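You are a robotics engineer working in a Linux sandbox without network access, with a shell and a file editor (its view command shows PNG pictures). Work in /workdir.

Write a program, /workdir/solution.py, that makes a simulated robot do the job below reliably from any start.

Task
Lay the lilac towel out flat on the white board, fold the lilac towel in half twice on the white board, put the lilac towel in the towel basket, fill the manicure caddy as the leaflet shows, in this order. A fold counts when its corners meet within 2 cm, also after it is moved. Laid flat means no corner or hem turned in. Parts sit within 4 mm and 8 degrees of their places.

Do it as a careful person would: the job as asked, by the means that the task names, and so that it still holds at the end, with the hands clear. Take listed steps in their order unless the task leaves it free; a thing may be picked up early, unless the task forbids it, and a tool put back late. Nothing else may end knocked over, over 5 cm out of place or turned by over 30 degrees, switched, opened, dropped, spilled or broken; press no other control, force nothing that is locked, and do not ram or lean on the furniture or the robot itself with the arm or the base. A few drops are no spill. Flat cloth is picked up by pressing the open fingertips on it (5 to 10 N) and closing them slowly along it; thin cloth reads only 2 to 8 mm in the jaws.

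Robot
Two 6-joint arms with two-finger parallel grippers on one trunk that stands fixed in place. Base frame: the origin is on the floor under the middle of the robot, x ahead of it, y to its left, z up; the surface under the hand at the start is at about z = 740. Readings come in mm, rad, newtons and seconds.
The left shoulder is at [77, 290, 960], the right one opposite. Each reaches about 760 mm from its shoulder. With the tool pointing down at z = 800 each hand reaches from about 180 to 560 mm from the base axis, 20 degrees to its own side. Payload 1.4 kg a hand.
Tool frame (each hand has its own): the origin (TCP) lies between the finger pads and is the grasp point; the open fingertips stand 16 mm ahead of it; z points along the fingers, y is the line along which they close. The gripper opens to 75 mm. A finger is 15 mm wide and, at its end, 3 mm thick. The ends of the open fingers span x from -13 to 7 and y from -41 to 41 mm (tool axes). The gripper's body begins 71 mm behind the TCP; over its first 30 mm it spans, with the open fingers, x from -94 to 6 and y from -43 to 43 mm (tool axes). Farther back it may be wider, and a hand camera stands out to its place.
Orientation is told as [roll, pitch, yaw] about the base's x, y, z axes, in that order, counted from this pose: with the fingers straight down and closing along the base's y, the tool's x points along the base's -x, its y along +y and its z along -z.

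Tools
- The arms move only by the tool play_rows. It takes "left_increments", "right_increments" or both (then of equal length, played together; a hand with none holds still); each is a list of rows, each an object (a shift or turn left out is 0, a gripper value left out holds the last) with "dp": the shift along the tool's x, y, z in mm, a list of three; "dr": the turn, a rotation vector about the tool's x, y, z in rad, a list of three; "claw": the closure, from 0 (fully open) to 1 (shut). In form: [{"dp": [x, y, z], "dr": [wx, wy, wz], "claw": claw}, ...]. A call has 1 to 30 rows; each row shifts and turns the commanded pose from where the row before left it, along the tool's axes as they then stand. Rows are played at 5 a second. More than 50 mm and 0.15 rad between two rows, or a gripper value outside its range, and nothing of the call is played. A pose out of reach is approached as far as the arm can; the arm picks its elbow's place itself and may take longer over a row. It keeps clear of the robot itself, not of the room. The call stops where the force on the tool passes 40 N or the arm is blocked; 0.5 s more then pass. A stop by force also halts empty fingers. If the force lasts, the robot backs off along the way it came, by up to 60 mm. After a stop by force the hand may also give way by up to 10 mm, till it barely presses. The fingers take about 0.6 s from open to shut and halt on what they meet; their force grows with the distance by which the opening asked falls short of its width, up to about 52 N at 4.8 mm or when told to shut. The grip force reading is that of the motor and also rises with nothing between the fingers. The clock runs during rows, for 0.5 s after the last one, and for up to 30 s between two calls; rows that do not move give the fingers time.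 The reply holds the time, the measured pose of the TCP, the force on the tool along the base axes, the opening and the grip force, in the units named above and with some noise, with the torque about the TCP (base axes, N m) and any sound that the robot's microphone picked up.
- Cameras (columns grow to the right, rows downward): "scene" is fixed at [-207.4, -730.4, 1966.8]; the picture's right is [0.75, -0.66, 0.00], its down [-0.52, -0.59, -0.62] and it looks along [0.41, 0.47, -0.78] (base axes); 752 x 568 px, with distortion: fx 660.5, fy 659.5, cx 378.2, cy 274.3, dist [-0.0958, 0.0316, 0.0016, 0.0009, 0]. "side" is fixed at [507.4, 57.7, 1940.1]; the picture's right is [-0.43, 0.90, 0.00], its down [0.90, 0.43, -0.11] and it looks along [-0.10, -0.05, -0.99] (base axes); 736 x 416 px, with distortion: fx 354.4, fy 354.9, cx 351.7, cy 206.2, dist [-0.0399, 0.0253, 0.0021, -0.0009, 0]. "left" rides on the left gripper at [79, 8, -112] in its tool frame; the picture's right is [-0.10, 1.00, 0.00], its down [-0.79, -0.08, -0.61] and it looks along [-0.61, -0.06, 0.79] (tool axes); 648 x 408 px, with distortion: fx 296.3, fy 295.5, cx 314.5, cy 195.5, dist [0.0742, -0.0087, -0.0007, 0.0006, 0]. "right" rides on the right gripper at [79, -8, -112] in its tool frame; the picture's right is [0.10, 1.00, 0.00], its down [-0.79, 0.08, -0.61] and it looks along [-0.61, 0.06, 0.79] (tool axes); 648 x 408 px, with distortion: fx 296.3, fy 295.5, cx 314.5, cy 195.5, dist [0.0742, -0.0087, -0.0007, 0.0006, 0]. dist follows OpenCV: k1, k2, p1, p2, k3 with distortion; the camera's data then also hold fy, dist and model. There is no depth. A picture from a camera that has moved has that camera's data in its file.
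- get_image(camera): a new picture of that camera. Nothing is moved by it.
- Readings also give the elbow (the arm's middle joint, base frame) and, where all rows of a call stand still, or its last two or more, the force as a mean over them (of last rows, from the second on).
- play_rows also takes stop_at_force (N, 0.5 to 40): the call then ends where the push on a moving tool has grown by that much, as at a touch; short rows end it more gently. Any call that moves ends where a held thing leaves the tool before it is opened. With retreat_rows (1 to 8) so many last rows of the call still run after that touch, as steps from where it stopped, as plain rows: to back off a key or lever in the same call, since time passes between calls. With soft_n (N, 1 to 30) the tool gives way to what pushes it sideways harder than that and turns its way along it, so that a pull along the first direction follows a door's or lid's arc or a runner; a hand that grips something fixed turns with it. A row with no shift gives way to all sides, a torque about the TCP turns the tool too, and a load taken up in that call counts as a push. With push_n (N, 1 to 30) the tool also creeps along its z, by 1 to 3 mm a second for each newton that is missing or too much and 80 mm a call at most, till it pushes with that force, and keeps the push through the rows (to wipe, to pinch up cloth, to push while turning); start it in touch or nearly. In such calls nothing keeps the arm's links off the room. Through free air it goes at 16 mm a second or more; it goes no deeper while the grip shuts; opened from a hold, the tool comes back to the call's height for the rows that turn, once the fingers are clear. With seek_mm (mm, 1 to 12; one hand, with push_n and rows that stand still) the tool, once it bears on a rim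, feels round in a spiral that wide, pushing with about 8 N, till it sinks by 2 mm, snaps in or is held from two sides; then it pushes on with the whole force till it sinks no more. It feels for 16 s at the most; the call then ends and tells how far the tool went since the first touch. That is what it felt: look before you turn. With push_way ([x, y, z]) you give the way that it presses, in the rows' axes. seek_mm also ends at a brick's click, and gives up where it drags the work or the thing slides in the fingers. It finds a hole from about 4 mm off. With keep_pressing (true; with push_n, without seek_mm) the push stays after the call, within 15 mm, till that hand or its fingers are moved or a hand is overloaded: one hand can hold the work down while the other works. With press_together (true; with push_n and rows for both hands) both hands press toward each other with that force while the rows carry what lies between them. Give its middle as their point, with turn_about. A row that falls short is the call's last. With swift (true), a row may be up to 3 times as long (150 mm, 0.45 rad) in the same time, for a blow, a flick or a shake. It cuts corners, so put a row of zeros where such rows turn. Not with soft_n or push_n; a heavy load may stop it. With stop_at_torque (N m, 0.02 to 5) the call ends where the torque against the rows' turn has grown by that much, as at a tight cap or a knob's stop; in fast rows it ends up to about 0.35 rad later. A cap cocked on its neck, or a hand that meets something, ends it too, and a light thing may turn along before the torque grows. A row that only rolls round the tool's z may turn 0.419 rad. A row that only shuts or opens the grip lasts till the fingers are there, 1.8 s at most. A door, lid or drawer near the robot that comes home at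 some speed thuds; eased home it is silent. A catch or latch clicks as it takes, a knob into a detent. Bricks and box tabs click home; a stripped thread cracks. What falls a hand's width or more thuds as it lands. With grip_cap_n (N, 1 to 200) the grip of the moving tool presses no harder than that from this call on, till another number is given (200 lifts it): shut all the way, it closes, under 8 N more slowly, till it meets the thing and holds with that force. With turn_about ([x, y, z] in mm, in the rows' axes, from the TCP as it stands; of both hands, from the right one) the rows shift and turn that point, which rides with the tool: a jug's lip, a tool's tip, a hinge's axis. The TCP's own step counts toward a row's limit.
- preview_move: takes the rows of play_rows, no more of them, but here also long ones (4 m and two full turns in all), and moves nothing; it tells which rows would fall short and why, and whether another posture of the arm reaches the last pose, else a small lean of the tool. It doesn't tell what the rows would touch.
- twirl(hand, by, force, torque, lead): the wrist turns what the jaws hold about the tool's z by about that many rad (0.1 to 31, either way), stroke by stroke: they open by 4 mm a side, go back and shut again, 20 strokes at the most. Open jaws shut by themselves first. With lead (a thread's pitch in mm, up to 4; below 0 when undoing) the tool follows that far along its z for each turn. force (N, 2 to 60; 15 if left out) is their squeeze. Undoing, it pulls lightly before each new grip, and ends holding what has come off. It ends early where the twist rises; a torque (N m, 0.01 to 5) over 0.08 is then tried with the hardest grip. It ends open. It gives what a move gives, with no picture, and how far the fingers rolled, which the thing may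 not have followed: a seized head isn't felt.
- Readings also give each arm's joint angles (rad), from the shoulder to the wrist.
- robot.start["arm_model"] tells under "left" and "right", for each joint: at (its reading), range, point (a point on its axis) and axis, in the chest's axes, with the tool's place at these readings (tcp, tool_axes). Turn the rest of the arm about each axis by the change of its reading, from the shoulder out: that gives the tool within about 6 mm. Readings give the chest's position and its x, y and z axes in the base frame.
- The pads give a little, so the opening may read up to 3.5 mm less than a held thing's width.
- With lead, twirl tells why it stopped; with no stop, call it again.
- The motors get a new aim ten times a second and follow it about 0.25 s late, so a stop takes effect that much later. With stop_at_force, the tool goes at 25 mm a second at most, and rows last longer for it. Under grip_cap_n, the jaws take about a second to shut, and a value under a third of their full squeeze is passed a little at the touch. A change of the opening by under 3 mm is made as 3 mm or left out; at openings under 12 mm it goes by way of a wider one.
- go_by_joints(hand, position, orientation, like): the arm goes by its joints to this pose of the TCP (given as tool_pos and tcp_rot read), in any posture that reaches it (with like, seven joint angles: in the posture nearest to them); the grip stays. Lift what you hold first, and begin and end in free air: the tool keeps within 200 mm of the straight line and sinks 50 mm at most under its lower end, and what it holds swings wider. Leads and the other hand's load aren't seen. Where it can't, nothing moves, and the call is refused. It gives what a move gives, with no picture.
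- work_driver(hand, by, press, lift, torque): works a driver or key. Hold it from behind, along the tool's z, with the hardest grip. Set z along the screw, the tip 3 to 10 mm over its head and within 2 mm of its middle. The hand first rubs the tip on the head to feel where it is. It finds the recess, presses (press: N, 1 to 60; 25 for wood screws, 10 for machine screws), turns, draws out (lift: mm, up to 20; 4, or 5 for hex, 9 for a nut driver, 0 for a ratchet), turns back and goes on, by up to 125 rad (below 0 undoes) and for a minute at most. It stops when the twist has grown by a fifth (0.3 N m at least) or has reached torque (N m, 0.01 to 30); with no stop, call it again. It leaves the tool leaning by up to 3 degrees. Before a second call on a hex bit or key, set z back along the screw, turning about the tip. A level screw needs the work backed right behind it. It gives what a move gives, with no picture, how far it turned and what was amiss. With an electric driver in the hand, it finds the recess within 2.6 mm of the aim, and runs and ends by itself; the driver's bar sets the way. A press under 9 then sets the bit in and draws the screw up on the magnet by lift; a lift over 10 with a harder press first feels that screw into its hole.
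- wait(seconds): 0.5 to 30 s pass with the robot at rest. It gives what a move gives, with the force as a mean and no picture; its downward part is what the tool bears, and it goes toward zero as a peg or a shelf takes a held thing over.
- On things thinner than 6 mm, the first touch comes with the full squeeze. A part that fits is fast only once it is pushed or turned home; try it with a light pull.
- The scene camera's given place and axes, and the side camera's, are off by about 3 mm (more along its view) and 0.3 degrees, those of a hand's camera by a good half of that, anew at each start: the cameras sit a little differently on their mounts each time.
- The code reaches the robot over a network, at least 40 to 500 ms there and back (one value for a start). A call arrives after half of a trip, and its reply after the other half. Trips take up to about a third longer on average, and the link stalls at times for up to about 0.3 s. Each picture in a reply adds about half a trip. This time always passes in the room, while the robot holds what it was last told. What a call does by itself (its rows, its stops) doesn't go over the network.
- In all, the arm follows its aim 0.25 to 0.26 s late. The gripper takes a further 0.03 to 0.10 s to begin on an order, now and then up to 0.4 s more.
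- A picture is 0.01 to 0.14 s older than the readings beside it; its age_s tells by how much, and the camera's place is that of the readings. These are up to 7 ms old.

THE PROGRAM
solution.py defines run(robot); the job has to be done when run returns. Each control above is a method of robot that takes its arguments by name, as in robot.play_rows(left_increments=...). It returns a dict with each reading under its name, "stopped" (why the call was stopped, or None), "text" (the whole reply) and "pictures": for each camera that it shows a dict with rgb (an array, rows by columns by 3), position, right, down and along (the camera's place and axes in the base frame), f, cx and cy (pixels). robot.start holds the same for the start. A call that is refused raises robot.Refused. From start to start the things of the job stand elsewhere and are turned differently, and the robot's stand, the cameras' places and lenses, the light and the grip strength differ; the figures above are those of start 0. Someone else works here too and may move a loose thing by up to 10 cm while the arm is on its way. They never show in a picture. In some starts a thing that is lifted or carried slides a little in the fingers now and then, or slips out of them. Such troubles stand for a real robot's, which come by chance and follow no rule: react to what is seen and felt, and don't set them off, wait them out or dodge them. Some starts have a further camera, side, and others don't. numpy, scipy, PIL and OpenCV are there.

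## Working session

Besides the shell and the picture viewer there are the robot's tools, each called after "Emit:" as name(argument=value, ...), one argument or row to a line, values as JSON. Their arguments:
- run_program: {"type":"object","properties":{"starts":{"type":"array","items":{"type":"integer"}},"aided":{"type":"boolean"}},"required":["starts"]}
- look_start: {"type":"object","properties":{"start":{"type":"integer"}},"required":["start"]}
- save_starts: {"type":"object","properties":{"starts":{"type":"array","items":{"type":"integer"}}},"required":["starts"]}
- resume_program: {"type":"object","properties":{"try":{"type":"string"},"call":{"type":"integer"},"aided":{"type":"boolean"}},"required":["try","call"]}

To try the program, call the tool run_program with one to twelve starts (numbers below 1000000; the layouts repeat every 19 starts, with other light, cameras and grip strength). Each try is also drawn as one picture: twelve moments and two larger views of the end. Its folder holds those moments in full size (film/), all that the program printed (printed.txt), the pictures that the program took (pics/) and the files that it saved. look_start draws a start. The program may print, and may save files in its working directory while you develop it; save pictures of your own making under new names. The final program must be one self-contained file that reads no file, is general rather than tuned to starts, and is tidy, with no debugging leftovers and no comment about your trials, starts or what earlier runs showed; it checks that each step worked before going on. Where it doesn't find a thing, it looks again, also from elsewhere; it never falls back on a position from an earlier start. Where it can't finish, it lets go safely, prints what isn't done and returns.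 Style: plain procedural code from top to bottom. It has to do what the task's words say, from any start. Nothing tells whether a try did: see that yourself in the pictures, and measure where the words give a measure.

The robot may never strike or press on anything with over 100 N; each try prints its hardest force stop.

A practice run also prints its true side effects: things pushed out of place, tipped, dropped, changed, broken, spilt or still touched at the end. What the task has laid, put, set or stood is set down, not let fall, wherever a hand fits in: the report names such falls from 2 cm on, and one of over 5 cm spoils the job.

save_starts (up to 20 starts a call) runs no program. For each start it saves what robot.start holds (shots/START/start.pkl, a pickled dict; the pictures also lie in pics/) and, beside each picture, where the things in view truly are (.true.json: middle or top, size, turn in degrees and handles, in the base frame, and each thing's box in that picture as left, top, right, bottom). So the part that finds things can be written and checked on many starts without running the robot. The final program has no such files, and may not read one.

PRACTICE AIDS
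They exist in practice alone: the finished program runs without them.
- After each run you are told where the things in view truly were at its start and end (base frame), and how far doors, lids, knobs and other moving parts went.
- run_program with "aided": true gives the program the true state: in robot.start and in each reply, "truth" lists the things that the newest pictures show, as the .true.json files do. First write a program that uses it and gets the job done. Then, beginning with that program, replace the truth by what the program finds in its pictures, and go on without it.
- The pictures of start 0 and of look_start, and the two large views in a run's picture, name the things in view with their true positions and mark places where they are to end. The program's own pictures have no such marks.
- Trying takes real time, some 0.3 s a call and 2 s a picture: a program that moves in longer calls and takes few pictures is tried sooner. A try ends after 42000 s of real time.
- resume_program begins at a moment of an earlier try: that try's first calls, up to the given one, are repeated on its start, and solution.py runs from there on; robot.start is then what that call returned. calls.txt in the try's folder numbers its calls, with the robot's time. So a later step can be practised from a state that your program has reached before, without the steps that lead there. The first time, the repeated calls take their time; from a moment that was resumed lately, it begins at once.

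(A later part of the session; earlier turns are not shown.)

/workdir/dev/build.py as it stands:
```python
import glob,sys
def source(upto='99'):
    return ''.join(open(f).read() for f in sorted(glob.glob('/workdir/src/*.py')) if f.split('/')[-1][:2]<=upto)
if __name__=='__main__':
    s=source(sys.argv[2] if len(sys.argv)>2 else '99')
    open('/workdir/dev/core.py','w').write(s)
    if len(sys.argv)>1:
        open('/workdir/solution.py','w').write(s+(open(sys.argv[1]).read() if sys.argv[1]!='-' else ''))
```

```bash
cd /workdir; ls; ls runs | tail -5; cat dev/mk.sh; cat dev/e15.py; wc -l src/*
```

```text
__pycache__
dev
pics
runs
shots
solution.py
src
start0
v
026_start164
026_start165
026_start166
026_start167
026_start168
#!/bin/bash
# mk.sh experiment.py : solution.py = src + rig + experiment
cd /workdir; cat dev/rig.py "$@" > /tmp/extra.py; python3 dev/build.py /tmp/extra.py; python3 -m py_compile solution.py
CAP = 760
trace_bottles(); trace_cloth(CAP - 110)
def stack(st):
    c = own_corners(st); c = c[ORDER] if len(ORDER) == 4 else c
    box = mine(st, towel_truth(st)['corners'])[:, :2]; m = box.mean(0)
    ways = unit(box - np.roll(box, 1, 0)); lens = norm(box - np.roll(box, 1, 0)); a = ways[lens.argmax()]
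    a = a * np.sign(a @ (m - c[:, :2].mean(0))); b = square_to(a, c[:, :2].mean(0) - m)
    return 'STACK %d' % norm(c[:, None, :2] - c[None, :, :2]).max(), ints((c[1:, :2] - c[0, :2]) @ np.array([b, a]).T), ints(c[:, 2] - BOARD_Z)
ORDER = []
COUNT = [0]
def depth(): return (44.0, 52.0)[(COUNT[0] + START // 2) % 2]
_pp = plan_pinch
def plan_pinch(st, hand, edge, inward, d, *a, **k):
    return _pp(st, hand, edge, inward, depth() if k.get('rock') == 2.0 else d, *a, **k)
_fa = fold_across
def fold_across(st, corners):
    c = own_corners(st); l = local_to(pose_of(st, 'board'), c)
    right, left = [k for k in np.argsort(c[:, 2]) if l[k, 1] < 0], [k for k in np.argsort(c[:, 2]) if l[k, 1] >= 0]
    ORDER[:] = right + left[::-1]
    r = _fa(st, corners); say(*stack(st)); return r
def snaps(st, tag):
    c = own_corners(st)[:, :2].mean(0); m = mine(st, towel_truth(st)['corners'])[:, :2].mean(0); keep = st.robot.tag
    park(st, ['left'])
    for name, centre, size, dist in (('above', (c + 2 * m) / 3, 200, 260.),):
        st.robot.tag = 'snap %s %s' % (tag, name)
        v = look_over(st, 'right', at_height(centre + rectangle((size, size)), BOARD_Z), [], dist)
    st.robot.tag = keep
_pa = put_away
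def put_away(st, corners):
    COUNT[0] += 1; say('DEPTH', depth()); r = _pa(st, corners); say(*stack(st), 'box', ints(local_to(st.basket, mine(st, towel_truth(st)['corners'])))); return r
_ib = in_basket
def in_basket(st):
    r = _ib(st); snaps(st, 'basket')
    if st.reply['t'] < CAP - 310: say('FORCED REDO'); return False
    return r
trace('corner_from_above', lambda st, r, *a: ints(r - own_corners(st)[np.argsort(norm(own_corners(st)[:, :2] - r) + 3 * own_corners(st)[:, 2])[0], :2]))
_fs = fill_socket
def fill_socket(st, b):
    if st.reply['t'] > CAP - 40: raise Late()
    return _fs(st, b)
def body(st):
    locate_board(st, [make_view(st, n, p) for n, p in st.robot.start['pictures'].items()])
    try: tend_towel(st)
    except (Late, GiveUp) as e: say('cloth stopped', repr(e))
    set_down(st); park(st, HANDS)
    if st.reply['t'] < CAP - 100:
        try: fill_caddy(st)
        except (Late, GiveUp) as e: say('bottles stopped', repr(e))
def run(robot): experiment(robot, body)
    34 src/10_head.py
   110 src/20_kin.py
   303 src/30_cam.py
   323 src/40_move.py
   184 src/50_outline.py
   138 src/60_pinch.py
   277 src/62_flatten.py
   209 src/64_fold.py
   226 src/70_caddy.py
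   293 src/80_fill.py
    46 src/90_run.py
  2143 total
```

```bash
cd /workdir; cat src/10_head.py src/64_fold.py
```

```text
"""Flatten, fold and put away the lilac towel, then fill the manicure caddy.

Lengths are in mm, angles in rad, places in the base frame. The hand cameras do the seeing. The white
board and the caddy have known shapes, so every picture of them also corrects the arms' readings.
"""
from types import SimpleNamespace

import cv2
import numpy as np
from scipy import ndimage
from scipy.spatial.transform import Rotation

HANDS = ("left", "right")
SIDE = {"left": 1.0, "right": -1.0}
OTHER = {"left": "right", "right": "left"}
UP = np.array([0.0, 0.0, 1.0])

TABLE_Z = 740.0
BOARD_Z = 745.0
BOARD_SIZE = np.array([360.0, 440.0])
BASKET_SIZE = np.array([280.0, 240.0])
BASKET_RIM = 784.0
SHELF_TOP = 876.0
SHELF_SIZE = np.array([304.0, 900.0])


class GiveUp(Exception):
    """A step cannot be finished."""


class OutOfReach(GiveUp):
    """The arm has no pose for what is asked."""


# ---------------------------------------------------------------- folding the towel and putting it away

# In the second fold the inner ply runs ahead of the outer one, so the first fold sets it back: (short of the far hem, inward).
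PLY_SETBACK = {"left": (2.0, 9.0), "right": (-2.0, -4.0)}

# The fingertips' way, in the basket's axes, from where the folded towel hangs over its far end to where it lies.
LAYING_IN = ((88, 0, 250), (90, 0, 167), (46, -8, 126), (-16, -19, 64), (-45, -24, 40), (-45, -24, 18))


def arc(begin, end, axes, shares):
    """Spots on the arch over which a hem is carried from begin to just above end."""
    rise = 0.4 * norm((end - begin)[:2]) * np.interp(shares, (0, 0.25, 0.5, 0.8, 1), (0, 0.68, 1, 0.55, 0.1))
    return [(begin + share * (end - begin) + up * UP, axes) for share, up in zip(shares, rise)]


def fold_over(st, targets, offsets, pulls, height, sides=None):
    """Carry the pinched hems over to where they meet the target corners, as the cameras find those.

    offsets lead from each target to the fingertips' last place; pulls first draw the whole towel along.
    Where the target's sides are given, the free hand looks for it.
    """
    grips = dict(st.grips)
    begins = {hand: grip.tip + at_height(pulls[hand], 0) for hand, grip in grips.items()}
    targets = {hand: targets[hand] + pulls[hand] for hand in grips}

    def arcs(*shares):
        return {hand: arc(begins[hand], at_height(targets[hand] + offsets[hand], BOARD_Z + height), grip.axes, shares)
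                for hand, grip in grips.items()}

    if not carry(st, {hand: [(begins[hand] + at_height(15 * grip.inward, 50), grip.axes)] + arcs(0.3, 0.5)[hand]
                      for hand, grip in grips.items()}, 14):
        return False
    for within, shares in ((45, (0.8, 0.95)), (20, (1.0,))):
        for hand in grips:
            view = look_at_board(st, hand)
            if sides is None:
                found = corner_near(towel_map(st, view, CLOTH_Z + 3), targets[hand], within)
                if found is not None and unit(view.place - at_height(found, CLOTH_Z))[2] > 0.6:
                    targets[hand] = found
            elif shares[0] < 1:
                targets[hand] = corner_from_above(st, OTHER[hand], targets[hand], sides)
                park(st, [OTHER[hand]])
        if not carry(st, arcs(*shares), 12):
            return False
    settle(st, {hand: leaning(st, hand, *way[0], round_the_board(st)) for hand, way in arcs(1.0).items()}, 2.0, 2)
    return carry(st, {hand: [(at_height(targets[hand] + offsets[hand], BOARD_Z + height), grip.axes)] for hand, grip in grips.items()}, 8)


def fold_forward(st, corners):
    """Both hands lay the near hem on the far one, where they reach it well."""
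    board, grips, hems = pose_of(st, "board"), {}, {}
    if local_to(board, (corners[0, "left"] + corners[1, "left"]) / 2)[1] > 197:
        return False
    for hand in HANDS:
        near, far = corners[0, hand], corners[1, hand]
        hems[hand] = unit(corners[0, OTHER[hand]] - near)
        grips[hand] = plan_pinch(st, hand, near + HEM_INSET * hems[hand], square_to(hems[hand], far - near), HEM_DEPTH, near)
    if None in grips.values():
        return False
    if not pinch(st, grips):
        lay_back(st)
        return True
    far_hem = max(500.0 - board[0], -24.0) + 8
    pull = min(far_hem - np.mean([local_to(board, corners[1, hand])[0] for hand in HANDS]), 0) * heading(board[2])
    offsets = {}
    for hand, grip in grips.items():
        hem = unit(corners[1, OTHER[hand]] - corners[1, hand])
        short, inward = PLY_SETBACK[hand]
        offsets[hand] = ((grip.tip[:2] - grip.corner) @ hems[hand] + inward) * hem - (HEM_DEPTH + short) * square_to(hem, grip.inward)
    if fold_over(st, {hand: corners[1, hand] for hand in HANDS}, offsets, {hand: pull for hand in HANDS}, 17):
        brush_out(st, grips["left"].inward)
    else:
        lay_back(st)
    return True


def fold_across(st, corners):
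    """The left hand lays the left end on the right one."""
    hem = unit(corners[1, "right"] - corners[1, "left"])
    back = square_to(hem, corners[0, "left"] - corners[1, "left"])
    park(st, ["right"])
    corner = corner_from_above(st, "left", corners[1, "left"], np.array([hem, back]))
    grip = plan_pinch(st, "left", corner + 55 * back, hem, 55.0, None, 6.0, 9.0)
    if grip is None:
        return False
    if not pinch(st, {"left": grip}, 9.0, 25.0):
        lay_back(st)
        return True
    offset = (0.5 * (grip.tip[:2] - corner) @ back + 29) * back - 57 * hem
    left, right = local_to(pose_of(st, "board"), np.array([grip.edge, corners[1, "right"]]))[:, 1]
    out_of_reach = norm(corners[1, "right"] + offset - arm_base("left")[:2]) - 530
    pull = -np.clip(max(out_of_reach, -170 - right), 0, BOARD_SIZE[1] / 2 + 35 - left) * hem
    if fold_over(st, {"left": corners[1, "right"]}, {"left": offset}, {"left": pull}, 30, np.array([-hem, back])):
        let_go(st, ["left"], 45.0, -hem, ((0, 20), (45, 40), (60, 80)))
    else:
        lay_back(st)
    return True


def basket_in(st, view):
    """The basket's pose, or None: its wicker walls are rough and dark from foot to rim."""
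    board, walls = pose_of(st, "board"), 1.0
    light = np.log(view.soft.sum(-1))
    for z in (BOARD_Z + 6, BASKET_RIM - 20, BASKET_RIM - 6):
        grid = level_grid(board[:2] - (330, 720), board[:2] + (300, -60), 2.0, z)
        pixels = project(view, grid)
        level = sample(light, pixels)
        rough = cv2.GaussianBlur(np.abs(level - cv2.medianBlur(level, 5)), (0, 0), 1.5)
        dark = np.log(0.5 * st.white.sum()) - cv2.GaussianBlur(level, (0, 0), 1.0)
        walls = np.minimum(walls, in_sight(view, pixels) * np.clip(np.minimum(rough / 0.012, 1 + dark / 0.2), 0, 1))
    fit, pose = best_rectangle(walls, grid, BASKET_SIZE, ((-15, -3, 1), (6, 22, -0.5), (-42, -26, -0.5)), np.radians(np.arange(-90, 90, 3)))
    return pose if fit > 0.33 else None


def basket_points(pose):
    return placed(pose, level_grid((-160, -140), (161, 141), 40, BASKET_RIM).reshape(-1, 3))


def find_basket(st):
    """Look for the basket to the right of the board."""
    park(st, ["left"])
    views, st.basket = [], None
    for ahead, aside in ((-40, -390), (-40, -390), (60, -480), (-120, -480)):
        views.append(look_over(st, "right", basket_points([*placed(pose_of(st, "board"), [ahead, aside, 0])[:2], 0.0]), views))
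        st.basket = basket_in(st, views[-1])
        if st.basket is not None:
            return
    raise GiveUp("the towel basket is not to be seen")


def plan_laying_in(st, grip):
    """Of the two ways round that the towel fits the basket, the handier one: the basket's pose for it, and the tool's axes."""
    options, pitch = [], np.arange(-8, 9) * 0.05
    for pose in (st.basket, st.basket + [0, 0, np.pi]):
        axes = turned(grip, grip.inward, heading(pose[2])) @ turn(1, pitch)
        cost, found = least_costly(st, "right", placed(pose, [-85, -24, BOARD_Z + 10]), axes, np.abs(pitch), [], grip.width, 0.12)
        if found is not None:
            options.append((cost - 0.1 * np.cos(pose[2]), pose, found[1]))
    if not options:
        raise GiveUp("the towel basket is out of reach")
    return min(options, key=lambda item: item[0])[1:]


def put_away(st, corners):
    """The right hand takes the folded towel by its open end, so that its corners stay together, and lays it in the basket."""
    find_basket(st)
    end = corners[0, "right"] - corners[1, "right"]
    inward = square_to(end, corners[1, "left"] - corners[1, "right"])
    grip = plan_pinch(st, "right", corners[1, "right"] + 45 * unit(end), inward, 44.0, None, 15.0, 9.0, rock=2.0)
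    if grip is None:
        return False
    basket, axes = plan_laying_in(st, grip)
    spots = [(placed(basket, [x, y, BOARD_Z + up]), axes) for x, y, up in LAYING_IN]
    if (pinch(st, {"right": grip}, 15.0, 35.0)
            and carry(st, {"right": [(grip.tip + at_height(ahead * inward, up), grip.axes) for ahead, up in ((46, 108), (108, 234))]}, 16)
            and carry(st, {"right": spots[:1]}, 17) and carry(st, {"right": spots[1:]}, 13)):
        unpinch(st, "right", heading(basket[2]), axes)
    else:
        lay_back(st)
    return True


def in_basket(st):
    """Whether the towel lies within the basket, still in its folded shape."""
    views = []
    while len(views) < 3:
        views.append(look_over(st, "right", basket_points(st.basket), views))
        if as_rectangle(st, views[-1], 2, st.basket + [0, 0, np.pi / 2], BASKET_SIZE[::-1] - 8):
            return True
    return False


def shape_of(st, towel, reached):
    """The towel's stage and corners, or None. Where a fold's outline does not fit, look again from elsewhere."""
    views = [towel.view]
    for hand in ("left", None):
        for stage in range(reached, -1, -1):
            corners = as_rectangle(st, views[-1], stage, pose_of(st, "board"))
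            if corners is not None:
                return stage, corners
        if hand and reached > 0:
            edge = outline(towel)[0][::8]
            points = at_height(np.r_[edge + 45 * unit(edge - edge.mean(0)), (edge + edge.mean(0)) / 2], CLOTH_Z)
            hand = "left" if edge[:, 1].mean() > 40 else "right"
            park(st, [OTHER[hand]])
            views.append(look_over(st, hand, points, views, 400.0))
    return None


def tend_towel(st):
    """Look at the towel and take the step that its shape calls for, till it lies folded in the basket."""
    steps, reached = (fold_forward, fold_across, put_away), 0
    for _ in range(40):
        towel = see_towel(st)
        note_white(st, [towel.view])
        stage, corners = shape_of(st, towel, reached) or (None, None)
        try:
            if corners is not None and steps[stage](st, corners):
                if stage == 2 and in_basket(st):
                    return
                reached, st.rounds, st.widest, st.hints = min(stage + 1, 2), 0, 0.0, []
            else:
                reached = 0
                open_up(st, towel)
        except OutOfReach:
            set_down(st)
    raise GiveUp("the towel does not get flat and folded")
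```

```bash
cd /workdir; sh dev/mk.sh dev/e15.py; wc -l solution.py; tail -5 solution.py
```

```text
2386 solution.py
    set_down(st); park(st, HANDS)
    if st.reply['t'] < CAP - 100:
        try: fill_caddy(st)
        except (Late, GiveUp) as e: say('bottles stopped', repr(e))
def run(robot): experiment(robot, body)
```

Emit:
run_program(
  starts=[169,171,172,174,175,177,180,181,183,184,185,187],
  aided=true,
)

```text
start 169: the program ran to its end; ended at 700 s after 273 calls; force stops 0; side effects: none; picture: runs/028_start169/film.png
truly, at the start (base frame, mm): lilac towel middle [423.0, 78.0, 763.0], its own corners [[347.0, 156.0, 748.0], [338.0, 28.0, 748.0], [499.0, 39.0, 748.0], [433.0, 165.0, 748.0]], 31% lying open; white board top [381.0, 77.0, 744.0], turned -88.0 degrees; towel basket top [344.0, -292.0, 745.0], turned -91.0 degrees; manicure caddy middle [491.0, 519.0, 753.0], turned 77.0 degrees; base coat bottle middle [190.0, 430.0, 776.0], turned -9.0 degrees; red lacquer bottle middle [283.0, 524.0, 780.0], turned -107.0 degrees; plum lacquer bottle middle [243.0, 369.0, 780.0], turned -90.0 degrees; top coat bottle middle [246.0, 414.0, 780.0], turned 105.0 degrees; remover bottle middle [314.0, 380.0, 789.0], turned -90.0 degrees; cuticle oil bottle middle [335.0, 526.0, 785.0], turned -24.0 degrees; hand cream pot middle [314.0, 455.0, 771.0], turned -90.0 degrees; white board middle [381.0, 77.0, 742.0], turned -88.0 degrees; bottle tray middle [280.0, 455.0, 744.0], turned -90.0 degrees; towel basket middle [344.0, -292.0, 762.0], turned -91.0 degrees
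truly, at the end (base frame, mm): lilac towel middle [422.0, 103.0, 751.0], its own corners [[492.0, -102.0, 764.0], [453.0, 251.0, 757.0], [378.0, 307.0, 748.0], [261.0, -40.0, 748.0]], 74% lying open; white board top [381.0, 77.0, 744.0], turned -88.0 degrees; towel basket top [344.0, -292.0, 745.0], turned -91.0 degrees; manicure caddy middle [491.0, 519.0, 753.0], turned 77.0 degrees; base coat bottle middle [190.0, 430.0, 776.0], turned -9.0 degrees; red lacquer bottle middle [283.0, 524.0, 780.0], turned -107.0 degrees; plum lacquer bottle middle [243.0, 369.0, 780.0], turned -90.0 degrees; top coat bottle middle [246.0, 414.0, 780.0], turned 105.0 degrees; remover bottle middle [314.0, 380.0, 789.0], turned -90.0 degrees; cuticle oil bottle middle [335.0, 526.0, 785.0], turned -24.0 degrees; hand cream pot middle [314.0, 455.0, 771.0], turned -90.0 degrees; towel basket middle [344.0, -292.0, 762.0], turned -91.0 degrees; bottle tray middle [280.0, 455.0, 744.0], turned -90.0 degrees; white board middle [381.0, 77.0, 742.0], turned -88.0 degrees

start 171: the program ran to its end; ended at 679 s after 261 calls; force stops 0; side effects: none; picture: runs/028_start171/film.png
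truly, at the start (base frame, mm): lilac towel middle [522.0, -68.0, 763.0], its own corners [[450.0, 14.0, 748.0], [434.0, -114.0, 748.0], [596.0, -112.0, 748.0], [537.0, 18.0, 748.0]], 31% lying open; white board top [480.0, -67.0, 744.0], turned -91.0 degrees; towel basket top [441.0, -447.0, 745.0], turned -94.0 degrees; manicure caddy middle [568.0, 299.0, 753.0], turned -86.0 degrees; base coat bottle middle [343.0, 277.0, 780.0], turned -90.0 degrees; red lacquer bottle middle [323.0, 384.0, 780.0], turned 168.0 degrees; plum lacquer bottle middle [291.0, 256.0, 776.0], turned -20.0 degrees; top coat bottle middle [390.0, 434.0, 776.0], turned 117.0 degrees; remover bottle middle [414.0, 230.0, 789.0], turned -90.0 degrees; cuticle oil bottle middle [397.0, 367.0, 785.0], turned 113.0 degrees; hand cream pot middle [414.0, 305.0, 771.0], turned -90.0 degrees; white board middle [480.0, -67.0, 742.0], turned -91.0 degrees; bottle tray middle [380.0, 305.0, 744.0], turned -90.0 degrees; towel basket middle [441.0, -447.0, 762.0], turned -94.0 degrees
truly, at the end (base frame, mm): lilac towel middle [450.0, -64.0, 748.0], its own corners [[575.0, -242.0, 748.0], [597.0, 113.0, 750.0], [326.0, 124.0, 748.0], [305.0, -240.0, 753.0]], 100% lying open; white board top [480.0, -67.0, 744.0], turned -91.0 degrees; towel basket top [441.0, -447.0, 745.0], turned -94.0 degrees; manicure caddy middle [568.0, 299.0, 753.0], turned -86.0 degrees; base coat bottle middle [343.0, 277.0, 780.0], turned -90.0 degrees; red lacquer bottle middle [323.0, 384.0, 780.0], turned 168.0 degrees; plum lacquer bottle middle [291.0, 256.0, 776.0], turned -20.0 degrees; top coat bottle middle [390.0, 434.0, 776.0], turned 117.0 degrees; remover bottle middle [414.0, 230.0, 789.0], turned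 -90.0 degrees; cuticle oil bottle middle [397.0, 367.0, 785.0], turned 113.0 degrees; hand cream pot middle [414.0, 305.0, 771.0], turned -90.0 degrees; bottle tray middle [380.0, 305.0, 744.0], turned -90.0 degrees; towel basket middle [441.0, -447.0, 762.0], turned -94.0 degrees; white board middle [480.0, -67.0, 742.0], turned -91.0 degrees

start 172: the program ran to its end; ended at 702 s after 272 calls; force stops 0; side effects: none; picture: runs/028_start172/film.png
truly, at the start (base frame, mm): lilac towel middle [448.0, -27.0, 763.0], its own corners [[374.0, 53.0, 748.0], [361.0, -75.0, 748.0], [522.0, -69.0, 748.0], [461.0, 60.0, 748.0]], 31% lying open; white board top [405.0, -27.0, 744.0], turned -90.0 degrees; towel basket top [371.0, -391.0, 745.0], turned -92.0 degrees; manicure caddy middle [530.0, 380.0, 753.0], turned -172.0 degrees; base coat bottle middle [293.0, 326.0, 780.0], turned -90.0 degrees; red lacquer bottle middle [293.0, 440.0, 780.0], turned -90.0 degrees; plum lacquer bottle middle [293.0, 269.0, 780.0], turned -90.0 degrees; top coat bottle middle [241.0, 402.0, 776.0], turned 34.0 degrees; remover bottle middle [364.0, 280.0, 789.0], turned -90.0 degrees; cuticle oil bottle middle [342.0, 447.0, 785.0], turned 130.0 degrees; hand cream pot middle [364.0, 355.0, 771.0], turned -90.0 degrees; white board middle [405.0, -27.0, 742.0], turned -90.0 degrees; bottle tray middle [330.0, 355.0, 744.0], turned -90.0 degrees; towel basket middle [371.0, -391.0, 762.0], turned -92.0 degrees
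truly, at the end (base frame, mm): lilac towel middle [437.0, -24.0, 751.0], its own corners [[502.0, -202.0, 761.0], [506.0, 146.0, 764.0], [508.0, 161.0, 751.0], [502.0, -206.0, 753.0]], 53% lying open; white board top [405.0, -27.0, 744.0], turned -90.0 degrees; towel basket top [371.0, -391.0, 745.0], turned -92.0 degrees; manicure caddy middle [530.0, 380.0, 753.0], turned -172.0 degrees; base coat bottle middle [293.0, 326.0, 780.0], turned -90.0 degrees; red lacquer bottle middle [293.0, 440.0, 780.0], turned -90.0 degrees; plum lacquer bottle middle [293.0, 269.0, 780.0], turned -90.0 degrees; top coat bottle middle [241.0, 402.0, 776.0], turned 34.0 degrees; remover bottle middle [364.0, 280.0, 789.0], turned -90.0 degrees; cuticle oil bottle middle [342.0, 447.0, 785.0], turned 130.0 degrees; hand cream pot middle [364.0, 355.0, 771.0], turned -90.0 degrees; bottle tray middle [330.0, 355.0, 744.0], turned -90.0 degrees; towel basket middle [371.0, -391.0, 762.0], turned -92.0 degrees; white board middle [405.0, -27.0, 742.0], turned -90.0 degrees

start 174: the program ran to its end; ended at 729 s after 318 calls; force stops 0; side effects: none; picture: runs/028_start174/film.png
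truly, at the start (base frame, mm): lilac towel middle [573.0, -79.0, 763.0], its own corners [[499.0, 2.0, 748.0], [486.0, -127.0, 748.0], [648.0, -121.0, 748.0], [586.0, 8.0, 748.0]], 31% lying open; white board top [531.0, -79.0, 744.0], turned -90.0 degrees; towel basket top [483.0, -445.0, 745.0], turned -94.0 degrees; manicure caddy middle [627.0, 321.0, 753.0], turned -83.0 degrees; base coat bottle middle [393.0, 276.0, 780.0], turned -90.0 degrees; red lacquer bottle middle [382.0, 378.0, 780.0], turned 76.0 degrees; plum lacquer bottle middle [393.0, 219.0, 780.0], turned -90.0 degrees; top coat bottle middle [341.0, 229.0, 776.0], turned -116.0 degrees; remover bottle middle [464.0, 230.0, 789.0], turned -90.0 degrees; cuticle oil bottle middle [464.0, 380.0, 785.0], turned -90.0 degrees; hand cream pot middle [455.0, 301.0, 771.0], turned -100.0 degrees; bottle tray middle [430.0, 305.0, 744.0], turned -90.0 degrees; white board middle [531.0, -79.0, 742.0], turned -90.0 degrees; towel basket middle [483.0, -445.0, 762.0], turned -94.0 degrees
truly, at the end (base frame, mm): lilac towel middle [509.0, -440.0, 758.0], its own corners [[433.0, -508.0, 760.0], [428.0, -507.0, 754.0], [432.0, -502.0, 748.0], [435.0, -515.0, 770.0]], 26% lying open; white board top [531.0, -79.0, 744.0], turned -90.0 degrees; towel basket top [483.0, -445.0, 745.0], turned -94.0 degrees; manicure caddy middle [619.0, 320.0, 753.0], turned -84.0 degrees; base coat bottle middle [587.0, 385.0, 784.0], turned -94.0 degrees; red lacquer bottle middle [591.0, 341.0, 784.0], turned 33.0 degrees; plum lacquer bottle middle [596.0, 295.0, 784.0], turned -100.0 degrees; top coat bottle middle [602.0, 250.0, 784.0], turned -113.0 degrees; remover bottle middle [640.0, 381.0, 793.0], turned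 -34.0 degrees; cuticle oil bottle middle [646.0, 322.0, 789.0], turned -94.0 degrees; hand cream pot middle [653.0, 262.0, 775.0], turned -58.0 degrees; manicure leaflet middle [865.0, 250.0, 873.0], turned -83.0 degrees; bottle tray middle [430.0, 305.0, 744.0], turned -90.0 degrees; towel basket middle [483.0, -445.0, 762.0], turned -94.0 degrees; white board middle [531.0, -79.0, 742.0], turned -90.0 degrees

start 175: the program ran to its end; ended at 751 s after 279 calls; force stops 0; side effects: none; picture: runs/028_start175/film.png
truly, at the start (base frame, mm): lilac towel middle [429.0, 81.0, 763.0], its own corners [[354.0, 160.0, 748.0], [344.0, 32.0, 748.0], [505.0, 41.0, 748.0], [441.0, 168.0, 748.0]], 31% lying open; white board top [387.0, 80.0, 744.0], turned -89.0 degrees; towel basket top [334.0, -305.0, 745.0], turned -86.0 degrees; manicure caddy middle [436.0, 485.0, 753.0], turned 89.0 degrees; base coat bottle middle [243.0, 426.0, 780.0], turned -90.0 degrees; red lacquer bottle middle [229.0, 583.0, 776.0], turned -81.0 degrees; plum lacquer bottle middle [243.0, 369.0, 780.0], turned -90.0 degrees; top coat bottle middle [269.0, 516.0, 780.0], turned 107.0 degrees; remover bottle middle [314.0, 380.0, 789.0], turned -90.0 degrees; cuticle oil bottle middle [314.0, 530.0, 785.0], turned -90.0 degrees; hand cream pot middle [327.0, 445.0, 771.0], turned 149.0 degrees; bottle tray middle [280.0, 455.0, 744.0], turned -90.0 degrees; white board middle [387.0, 80.0, 742.0], turned -89.0 degrees; towel basket middle [334.0, -305.0, 762.0], turned -86.0 degrees
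truly, at the end (base frame, mm): lilac towel middle [436.0, 64.0, 750.0], its own corners [[380.0, -145.0, 747.0], [268.0, 201.0, 748.0], [503.0, 252.0, 759.0], [504.0, -70.0, 748.0]], 85% lying open; white board top [387.0, 80.0, 744.0], turned -89.0 degrees; towel basket top [334.0, -305.0, 745.0], turned -86.0 degrees; manicure caddy middle [432.0, 485.0, 753.0], turned 87.0 degrees; base coat bottle middle [243.0, 426.0, 780.0], turned -90.0 degrees; red lacquer bottle middle [229.0, 583.0, 776.0], turned -81.0 degrees; plum lacquer bottle middle [243.0, 369.0, 780.0], turned -90.0 degrees; top coat bottle middle [269.0, 516.0, 780.0], turned 107.0 degrees; remover bottle middle [405.0, 426.0, 793.0], turned -122.0 degrees; cuticle oil bottle middle [406.0, 485.0, 789.0], turned -105.0 degrees; hand cream pot middle [327.0, 445.0, 771.0], turned 149.0 degrees; bottle tray middle [280.0, 455.0, 744.0], turned -90.0 degrees; towel basket middle [334.0, -305.0, 762.0], turned -86.0 degrees; manicure leaflet middle [716.0, 424.0, 873.0], turned -88.0 degrees; mounting plate middle [390.0, 460.0, 501.0], turned -90.0 degrees; white board middle [387.0, 80.0, 742.0], turned -89.0 degrees

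start 177: the program ran to its end; ended at 678 s after 293 calls; force stops 0; side effects: none; picture: runs/028_start177/film.png
truly, at the start (base frame, mm): lilac towel middle [410.0, -21.0, 763.0], its own corners [[335.0, 58.0, 748.0], [325.0, -70.0, 748.0], [486.0, -61.0, 748.0], [422.0, 66.0, 748.0]], 31% lying open; white board top [368.0, -22.0, 744.0], turned -89.0 degrees; towel basket top [343.0, -398.0, 745.0], turned -89.0 degrees; manicure caddy middle [499.0, 412.0, 753.0], turned -91.0 degrees; base coat bottle middle [243.0, 326.0, 780.0], turned -90.0 degrees; red lacquer bottle middle [243.0, 440.0, 780.0], turned -90.0 degrees; plum lacquer bottle middle [243.0, 269.0, 780.0], turned -90.0 degrees; top coat bottle middle [243.0, 383.0, 780.0], turned -90.0 degrees; remover bottle middle [314.0, 280.0, 789.0], turned -90.0 degrees; cuticle oil bottle middle [314.0, 430.0, 785.0], turned -90.0 degrees; hand cream pot middle [314.0, 355.0, 771.0], turned -90.0 degrees; white board middle [368.0, -22.0, 742.0], turned -89.0 degrees; bottle tray middle [280.0, 355.0, 744.0], turned -90.0 degrees; manicure leaflet middle [690.0, 248.0, 873.0], turned -88.0 degrees; towel basket middle [343.0, -398.0, 762.0], turned -89.0 degrees
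truly, at the end (base frame, mm): lilac towel middle [455.0, -29.0, 751.0], its own corners [[528.0, -206.0, 755.0], [527.0, 140.0, 762.0], [514.0, 155.0, 750.0], [531.0, -200.0, 750.0]], 50% lying open; white board top [368.0, -22.0, 744.0], turned -89.0 degrees; towel basket top [343.0, -398.0, 745.0], turned -89.0 degrees; manicure caddy middle [499.0, 412.0, 753.0], turned -91.0 degrees; base coat bottle middle [243.0, 326.0, 780.0], turned -90.0 degrees; red lacquer bottle middle [243.0, 440.0, 780.0], turned -90.0 degrees; plum lacquer bottle middle [243.0, 269.0, 780.0], turned -90.0 degrees; top coat bottle middle [243.0, 383.0, 780.0], turned -90.0 degrees; remover bottle middle [314.0, 280.0, 789.0], turned -90.0 degrees; cuticle oil bottle middle [314.0, 430.0, 785.0], turned -90.0 degrees; hand cream pot middle [314.0, 355.0, 771.0], turned -90.0 degrees; bottle tray middle [280.0, 355.0, 744.0], turned -90.0 degrees; towel basket middle [343.0, -398.0, 762.0], turned -89.0 degrees; white board middle [368.0, -22.0, 742.0], turned -89.0 degrees; manicure leaflet middle [690.0, 248.0, 873.0], turned -88.0 degrees

start 180: the program ran to its end; ended at 799 s after 301 calls; force stops 0; side effects: none; picture: runs/028_start180/film.png
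truly, at the start (base frame, mm): lilac towel middle [411.0, 32.0, 763.0], its own corners [[336.0, 110.0, 748.0], [326.0, -18.0, 748.0], [487.0, -8.0, 748.0], [422.0, 119.0, 748.0]], 31% lying open; white board top [369.0, 31.0, 744.0], turned -88.0 degrees; towel basket top [331.0, -347.0, 745.0], turned -86.0 degrees; manicure caddy middle [484.0, 443.0, 753.0], turned -84.0 degrees; base coat bottle middle [191.0, 385.0, 776.0], turned -140.0 degrees; red lacquer bottle middle [269.0, 534.0, 776.0], turned 61.0 degrees; plum lacquer bottle middle [243.0, 319.0, 780.0], turned -90.0 degrees; top coat bottle middle [261.0, 465.0, 780.0], turned -42.0 degrees; remover bottle middle [314.0, 330.0, 789.0], turned -90.0 degrees; cuticle oil bottle middle [314.0, 480.0, 785.0], turned -90.0 degrees; hand cream pot middle [314.0, 405.0, 771.0], turned -90.0 degrees; bottle tray middle [280.0, 405.0, 744.0], turned -90.0 degrees; white board middle [369.0, 31.0, 742.0], turned -88.0 degrees; towel basket middle [331.0, -347.0, 762.0], turned -86.0 degrees
truly, at the end (base frame, mm): lilac towel middle [452.0, 2.0, 753.0], its own corners [[535.0, -125.0, 748.0], [530.0, 206.0, 760.0], [587.0, -50.0, 749.0], [261.0, -118.0, 748.0]], 58% lying open; white board top [369.0, 31.0, 744.0], turned -88.0 degrees; towel basket top [332.0, -347.0, 745.0], turned -86.0 degrees; manicure caddy middle [484.0, 443.0, 753.0], turned -84.0 degrees; base coat bottle middle [191.0, 385.0, 776.0], turned -140.0 degrees; red lacquer bottle middle [269.0, 534.0, 776.0], turned 61.0 degrees; plum lacquer bottle middle [243.0, 319.0, 780.0], turned -90.0 degrees; top coat bottle middle [261.0, 465.0, 780.0], turned -42.0 degrees; remover bottle middle [314.0, 330.0, 789.0], turned -90.0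 degrees; cuticle oil bottle middle [314.0, 480.0, 785.0], turned -90.0 degrees; hand cream pot middle [314.0, 405.0, 771.0], turned -90.0 degrees; towel basket middle [332.0, -347.0, 762.0], turned -86.0 degrees; bottle tray middle [280.0, 405.0, 744.0], turned -90.0 degrees; white board middle [369.0, 31.0, 742.0], turned -88.0 degrees; manicure leaflet middle [715.0, 289.0, 873.0], turned -93.0 degrees

start 181: the program ran to its end; ended at 675 s after 265 calls; force stops 0; side effects: none; picture: runs/028_start181/film.png
truly, at the start (base frame, mm): lilac towel middle [418.0, -63.0, 763.0], its own corners [[352.0, 23.0, 748.0], [328.0, -103.0, 748.0], [489.0, -111.0, 748.0], [439.0, 23.0, 748.0]], 32% lying open; white board top [376.0, -59.0, 744.0], turned -95.0 degrees; towel basket top [350.0, -435.0, 745.0], turned -90.0 degrees; manicure caddy middle [506.0, 326.0, 753.0], turned -100.0 degrees; base coat bottle middle [191.0, 377.0, 776.0], turned -135.0 degrees; red lacquer bottle middle [226.0, 290.0, 780.0], turned 101.0 degrees; plum lacquer bottle middle [243.0, 219.0, 780.0], turned -90.0 degrees; top coat bottle middle [250.0, 369.0, 780.0], turned -110.0 degrees; remover bottle middle [314.0, 230.0, 789.0], turned -90.0 degrees; cuticle oil bottle middle [305.0, 397.0, 785.0], turned -64.0 degrees; hand cream pot middle [314.0, 305.0, 771.0], turned -90.0 degrees; white board middle [376.0, -59.0, 742.0], turned -95.0 degrees; bottle tray middle [280.0, 305.0, 744.0], turned -90.0 degrees; towel basket middle [350.0, -435.0, 762.0], turned -90.0 degrees; manicure leaflet middle [738.0, 205.0, 873.0], turned -88.0 degrees
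truly, at the end (base frame, mm): lilac towel middle [444.0, -66.0, 752.0], its own corners [[508.0, -248.0, 748.0], [524.0, 114.0, 751.0], [521.0, 104.0, 762.0], [496.0, -243.0, 767.0]], 52% lying open; white board top [376.0, -59.0, 744.0], turned -95.0 degrees; towel basket top [350.0, -435.0, 745.0], turned -90.0 degrees; manicure caddy middle [506.0, 326.0, 753.0], turned -100.0 degrees; base coat bottle middle [191.0, 377.0, 776.0], turned -135.0 degrees; red lacquer bottle middle [226.0, 290.0, 780.0], turned 101.0 degrees; plum lacquer bottle middle [243.0, 219.0, 780.0], turned -90.0 degrees; top coat bottle middle [250.0, 369.0, 780.0], turned -110.0 degrees; remover bottle middle [314.0, 230.0, 789.0], turned -90.0 degrees; cuticle oil bottle middle [305.0, 397.0, 785.0], turned -64.0 degrees; hand cream pot middle [314.0, 305.0, 771.0], turned -90.0 degrees; bottle tray middle [280.0, 305.0, 744.0], turned -90.0 degrees; towel basket middle [350.0, -435.0, 762.0], turned -90.0 degrees; white board middle [376.0, -59.0, 742.0], turned -95.0 degrees

start 183: the program ran to its end; ended at 691 s after 289 calls; force stops 0; side effects: none; picture: runs/028_start183/film.png
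truly, at the start (base frame, mm): lilac towel middle [513.0, -53.0, 763.0], its own corners [[437.0, 25.0, 748.0], [428.0, -103.0, 748.0], [589.0, -93.0, 748.0], [524.0, 34.0, 748.0]], 32% lying open; white board top [471.0, -54.0, 744.0], turned -88.0 degrees; towel basket top [442.0, -452.0, 745.0], turned -92.0 degrees; manicure caddy middle [579.0, 328.0, 753.0], turned 10.0 degrees; base coat bottle middle [291.0, 299.0, 776.0], turned 155.0 degrees; red lacquer bottle middle [362.0, 358.0, 780.0], turned -14.0 degrees; plum lacquer bottle middle [407.0, 375.0, 780.0], turned 11.0 degrees; top coat bottle middle [290.0, 412.0, 776.0], turned -108.0 degrees; remover bottle middle [414.0, 230.0, 789.0], turned -90.0 degrees; cuticle oil bottle middle [289.0, 238.0, 781.0], turned 99.0 degrees; hand cream pot middle [414.0, 305.0, 771.0], turned -90.0 degrees; white board middle [471.0, -54.0, 742.0], turned -88.0 degrees; bottle tray middle [381.0, 305.0, 744.0], turned -90.0 degrees; towel basket middle [442.0, -452.0, 762.0], turned -92.0 degrees
truly, at the end (base frame, mm): lilac towel middle [456.0, -453.0, 758.0], its own corners [[367.0, -506.0, 769.0], [364.0, -501.0, 773.0], [384.0, -509.0, 776.0], [361.0, -488.0, 750.0]], 25% lying open; white board top [471.0, -54.0, 744.0], turned -88.0 degrees; towel basket top [442.0, -452.0, 745.0], turned -92.0 degrees; manicure caddy middle [579.0, 328.0, 753.0], turned 10.0 degrees; base coat bottle middle [291.0, 299.0, 776.0], turned 155.0 degrees; red lacquer bottle middle [362.0, 358.0, 780.0], turned -14.0 degrees; plum lacquer bottle middle [407.0, 375.0, 780.0], turned 11.0 degrees; top coat bottle middle [290.0, 412.0, 776.0], turned -108.0 degrees; remover bottle middle [414.0, 230.0, 789.0], turned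 -90.0 degrees; cuticle oil bottle middle [289.0, 238.0, 781.0], turned 99.0 degrees; hand cream pot middle [414.0, 305.0, 771.0], turned -90.0 degrees; bottle tray middle [381.0, 305.0, 744.0], turned -90.0 degrees; towel basket middle [442.0, -452.0, 762.0], turned -92.0 degrees; white board middle [471.0, -54.0, 742.0], turned -88.0 degrees

start 184: the program ran to its end; ended at 699 s after 274 calls; force stops 0; side effects: none; picture: runs/028_start184/film.png
truly, at the start (base frame, mm): lilac towel middle [430.0, -9.0, 763.0], its own corners [[355.0, 69.0, 748.0], [345.0, -59.0, 748.0], [506.0, -49.0, 748.0], [441.0, 78.0, 748.0]], 31% lying open; white board top [388.0, -10.0, 744.0], turned -88.0 degrees; towel basket top [323.0, -389.0, 745.0], turned -91.0 degrees; manicure caddy middle [498.0, 423.0, 753.0], turned 83.0 degrees; base coat bottle middle [191.0, 249.0, 776.0], turned 126.0 degrees; red lacquer bottle middle [243.0, 440.0, 780.0], turned -90.0 degrees; plum lacquer bottle middle [243.0, 269.0, 780.0], turned -90.0 degrees; top coat bottle middle [243.0, 383.0, 780.0], turned -90.0 degrees; remover bottle middle [314.0, 280.0, 789.0], turned -90.0 degrees; cuticle oil bottle middle [314.0, 430.0, 785.0], turned -90.0 degrees; hand cream pot middle [314.0, 355.0, 771.0], turned -90.0 degrees; bottle tray middle [280.0, 355.0, 744.0], turned -90.0 degrees; white board middle [388.0, -10.0, 742.0], turned -88.0 degrees; manicure leaflet middle [709.0, 305.0, 873.0], turned -94.0 degrees; towel basket middle [323.0, -389.0, 762.0], turned -91.0 degrees
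truly, at the end (base frame, mm): lilac towel middle [305.0, -390.0, 759.0], its own corners [[382.0, -326.0, 754.0], [389.0, -317.0, 758.0], [378.0, -320.0, 765.0], [383.0, -331.0, 748.0]], 26% lying open; white board top [388.0, -10.0, 744.0], turned -88.0 degrees; towel basket top [323.0, -389.0, 745.0], turned -91.0 degrees; manicure caddy middle [498.0, 423.0, 753.0], turned 83.0 degrees; base coat bottle middle [191.0, 249.0, 776.0], turned 126.0 degrees; red lacquer bottle middle [243.0, 440.0, 780.0], turned -90.0 degrees; plum lacquer bottle middle [243.0, 269.0, 780.0], turned -90.0 degrees; top coat bottle middle [243.0, 383.0, 780.0], turned -90.0 degrees; remover bottle middle [314.0, 280.0, 789.0], turned -90.0 degrees; cuticle oil bottle middle [314.0, 430.0, 785.0], turned -90.0 degrees; hand cream pot middle [314.0, 355.0, 771.0], turned -90.0 degrees; towel basket middle [323.0, -389.0, 762.0], turned -91.0 degrees; bottle tray middle [280.0, 355.0, 744.0], turned -90.0 degrees; white board middle [388.0, -10.0, 742.0], turned -88.0 degrees; manicure leaflet middle [709.0, 305.0, 873.0], turned -94.0 degrees

start 185: the program ran to its end; ended at 738 s after 311 calls; force stops 0; side effects: none; picture: runs/028_start185/film.png
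truly, at the start (base frame, mm): lilac towel middle [518.0, -62.0, 763.0], its own corners [[449.0, 23.0, 748.0], [428.0, -104.0, 748.0], [590.0, -109.0, 748.0], [536.0, 24.0, 748.0]], 32% lying open; white board top [475.0, -59.0, 744.0], turned -93.0 degrees; towel basket top [450.0, -435.0, 745.0], turned -90.0 degrees; manicure caddy middle [555.0, 358.0, 753.0], turned 83.0 degrees; base coat bottle middle [359.0, 400.0, 780.0], turned -40.0 degrees; red lacquer bottle middle [291.0, 231.0, 776.0], turned -41.0 degrees; plum lacquer bottle middle [343.0, 219.0, 780.0], turned -90.0 degrees; top coat bottle middle [449.0, 432.0, 776.0], turned 43.0 degrees; remover bottle middle [342.0, 301.0, 789.0], turned -53.0 degrees; cuticle oil bottle middle [414.0, 380.0, 785.0], turned -90.0 degrees; hand cream pot middle [414.0, 305.0, 771.0], turned -90.0 degrees; bottle tray middle [380.0, 305.0, 744.0], turned -90.0 degrees; white board middle [475.0, -59.0, 742.0], turned -93.0 degrees; towel basket middle [450.0, -435.0, 762.0], turned -90.0 degrees
truly, at the end (base frame, mm): lilac towel middle [447.0, -98.0, 757.0], its own corners [[509.0, -192.0, 756.0], [498.0, -195.0, 759.0], [497.0, -179.0, 768.0], [504.0, -191.0, 749.0]], 27% lying open; white board top [475.0, -59.0, 744.0], turned -93.0 degrees; towel basket top [450.0, -435.0, 745.0], turned -90.0 degrees; manicure caddy middle [553.0, 359.0, 753.0], turned 82.0 degrees; base coat bottle middle [359.0, 400.0, 780.0], turned -40.0 degrees; red lacquer bottle middle [291.0, 231.0, 776.0], turned -41.0 degrees; plum lacquer bottle middle [343.0, 219.0, 780.0], turned -90.0 degrees; top coat bottle middle [449.0, 432.0, 776.0], turned 43.0 degrees; remover bottle middle [520.0, 301.0, 793.0], turned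 -53.0 degrees; cuticle oil bottle middle [527.0, 362.0, 789.0], turned -95.0 degrees; hand cream pot middle [414.0, 305.0, 771.0], turned -90.0 degrees; bottle tray middle [380.0, 305.0, 744.0], turned -90.0 degrees; towel basket middle [450.0, -435.0, 762.0], turned -90.0 degrees; manicure leaflet middle [834.0, 192.0, 873.0], turned -94.0 degrees; white board middle [475.0, -59.0, 742.0], turned -93.0 degrees

start 187: the program ran to its end; ended at 739 s after 285 calls; force stops 0; side effects: none; picture: runs/028_start187/film.png
truly, at the start (base frame, mm): lilac towel middle [562.0, -61.0, 763.0], its own corners [[484.0, 15.0, 748.0], [479.0, -114.0, 748.0], [639.0, -98.0, 748.0], [570.0, 27.0, 748.0]], 32% lying open; white board top [520.0, -63.0, 744.0], turned -86.0 degrees; towel basket top [482.0, -449.0, 745.0], turned -92.0 degrees; manicure caddy middle [615.0, 298.0, 753.0], turned -85.0 degrees; base coat bottle middle [340.0, 232.0, 776.0], turned 171.0 degrees; red lacquer bottle middle [393.0, 390.0, 780.0], turned -90.0 degrees; plum lacquer bottle middle [357.0, 432.0, 776.0], turned -179.0 degrees; top coat bottle middle [392.0, 300.0, 780.0], turned 45.0 degrees; remover bottle middle [464.0, 230.0, 789.0], turned -90.0 degrees; cuticle oil bottle middle [464.0, 380.0, 785.0], turned -90.0 degrees; hand cream pot middle [464.0, 305.0, 771.0], turned -90.0 degrees; white board middle [520.0, -63.0, 742.0], turned -86.0 degrees; bottle tray middle [430.0, 305.0, 744.0], turned -90.0 degrees; towel basket middle [482.0, -449.0, 762.0], turned -92.0 degrees
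truly, at the end (base frame, mm): lilac towel middle [499.0, -459.0, 762.0], its own corners [[405.0, -487.0, 753.0], [408.0, -510.0, 771.0], [411.0, -512.0, 778.0], [408.0, -486.0, 748.0]], 25% lying open; white board top [520.0, -63.0, 744.0], turned -86.0 degrees; towel basket top [482.0, -449.0, 745.0], turned -92.0 degrees; manicure caddy middle [605.0, 294.0, 753.0], turned -86.0 degrees; base coat bottle middle [574.0, 361.0, 784.0], turned -175.0 degrees; red lacquer bottle middle [393.0, 390.0, 780.0], turned -90.0 degrees; plum lacquer bottle middle [357.0, 432.0, 776.0], turned -179.0 degrees; top coat bottle middle [392.0, 300.0, 780.0], turned 45.0 degrees; remover bottle middle [628.0, 355.0, 793.0], turned -42.0 degrees; cuticle oil bottle middle [632.0, 295.0, 789.0], turned -91.0 degrees; hand cream pot middle [637.0, 235.0, 775.0], turned -28.0 degrees; bottle tray middle [430.0, 305.0, 744.0], turned -90.0 degrees; towel basket middle [482.0, -449.0, 762.0], turned -92.0 degrees; manicure leaflet middle [877.0, 228.0, 873.0], turned -95.0 degrees; white board middle [520.0, -63.0, 742.0], turned -86.0 degrees
```

```bash
cd /workdir; ls runs | tail -30; cat dev/show.sh; for k in 169 171 172 174 175 177; do echo == $k; grep -E "DEPTH|STACK|FORCED|stopped" runs/028_start$k/printed.txt | cut -c1-220; done
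```

```text
025_start151
025_start152
025_start153
025_start154
025_start155
025_start156
026_start157
026_start158
026_start159
026_start160
026_start161
026_start162
026_start163
026_start164
026_start165
026_start166
026_start167
026_start168
028_start169
028_start171
028_start172
028_start174
028_start175
028_start177
028_start180
028_start181
028_start183
028_start184
028_start185
028_start187
#!/bin/sh
# show.sh RUN starts...
r=$1; shift
for k in "$@"; do echo "== $k"; sed -e 's/np.True_/T/; s/np.False_/F/; s/True/T/g; s/False/F/g; s/see_towel/SEE/; s/second_corner/2nd/; s/draw_out/draw/; s/spread_out/spread/; s/array//g' /workdir/runs/${r}_start$k/res.txt | tr -d "'" | sed 's/, /,/g; s/^ *//; s/ t=\([0-9]*\)+[0-9]*/ \1/' | grep -v "^locate\|^fold_over\|^find_basket\|^draw.*(T" | cut -c1-150; done
== 169
== 171
== 172
== 174
== 175
== 177
```

```bash
cd /workdir; for k in 180 181 183 184 185 187; do echo == $k; grep -E "DEPTH|STACK|FORCED|stopped" runs/028_start$k/printed.txt | cut -c1-220; done
```

```text
== 180
== 181
== 183
== 184
== 185
== 187
```

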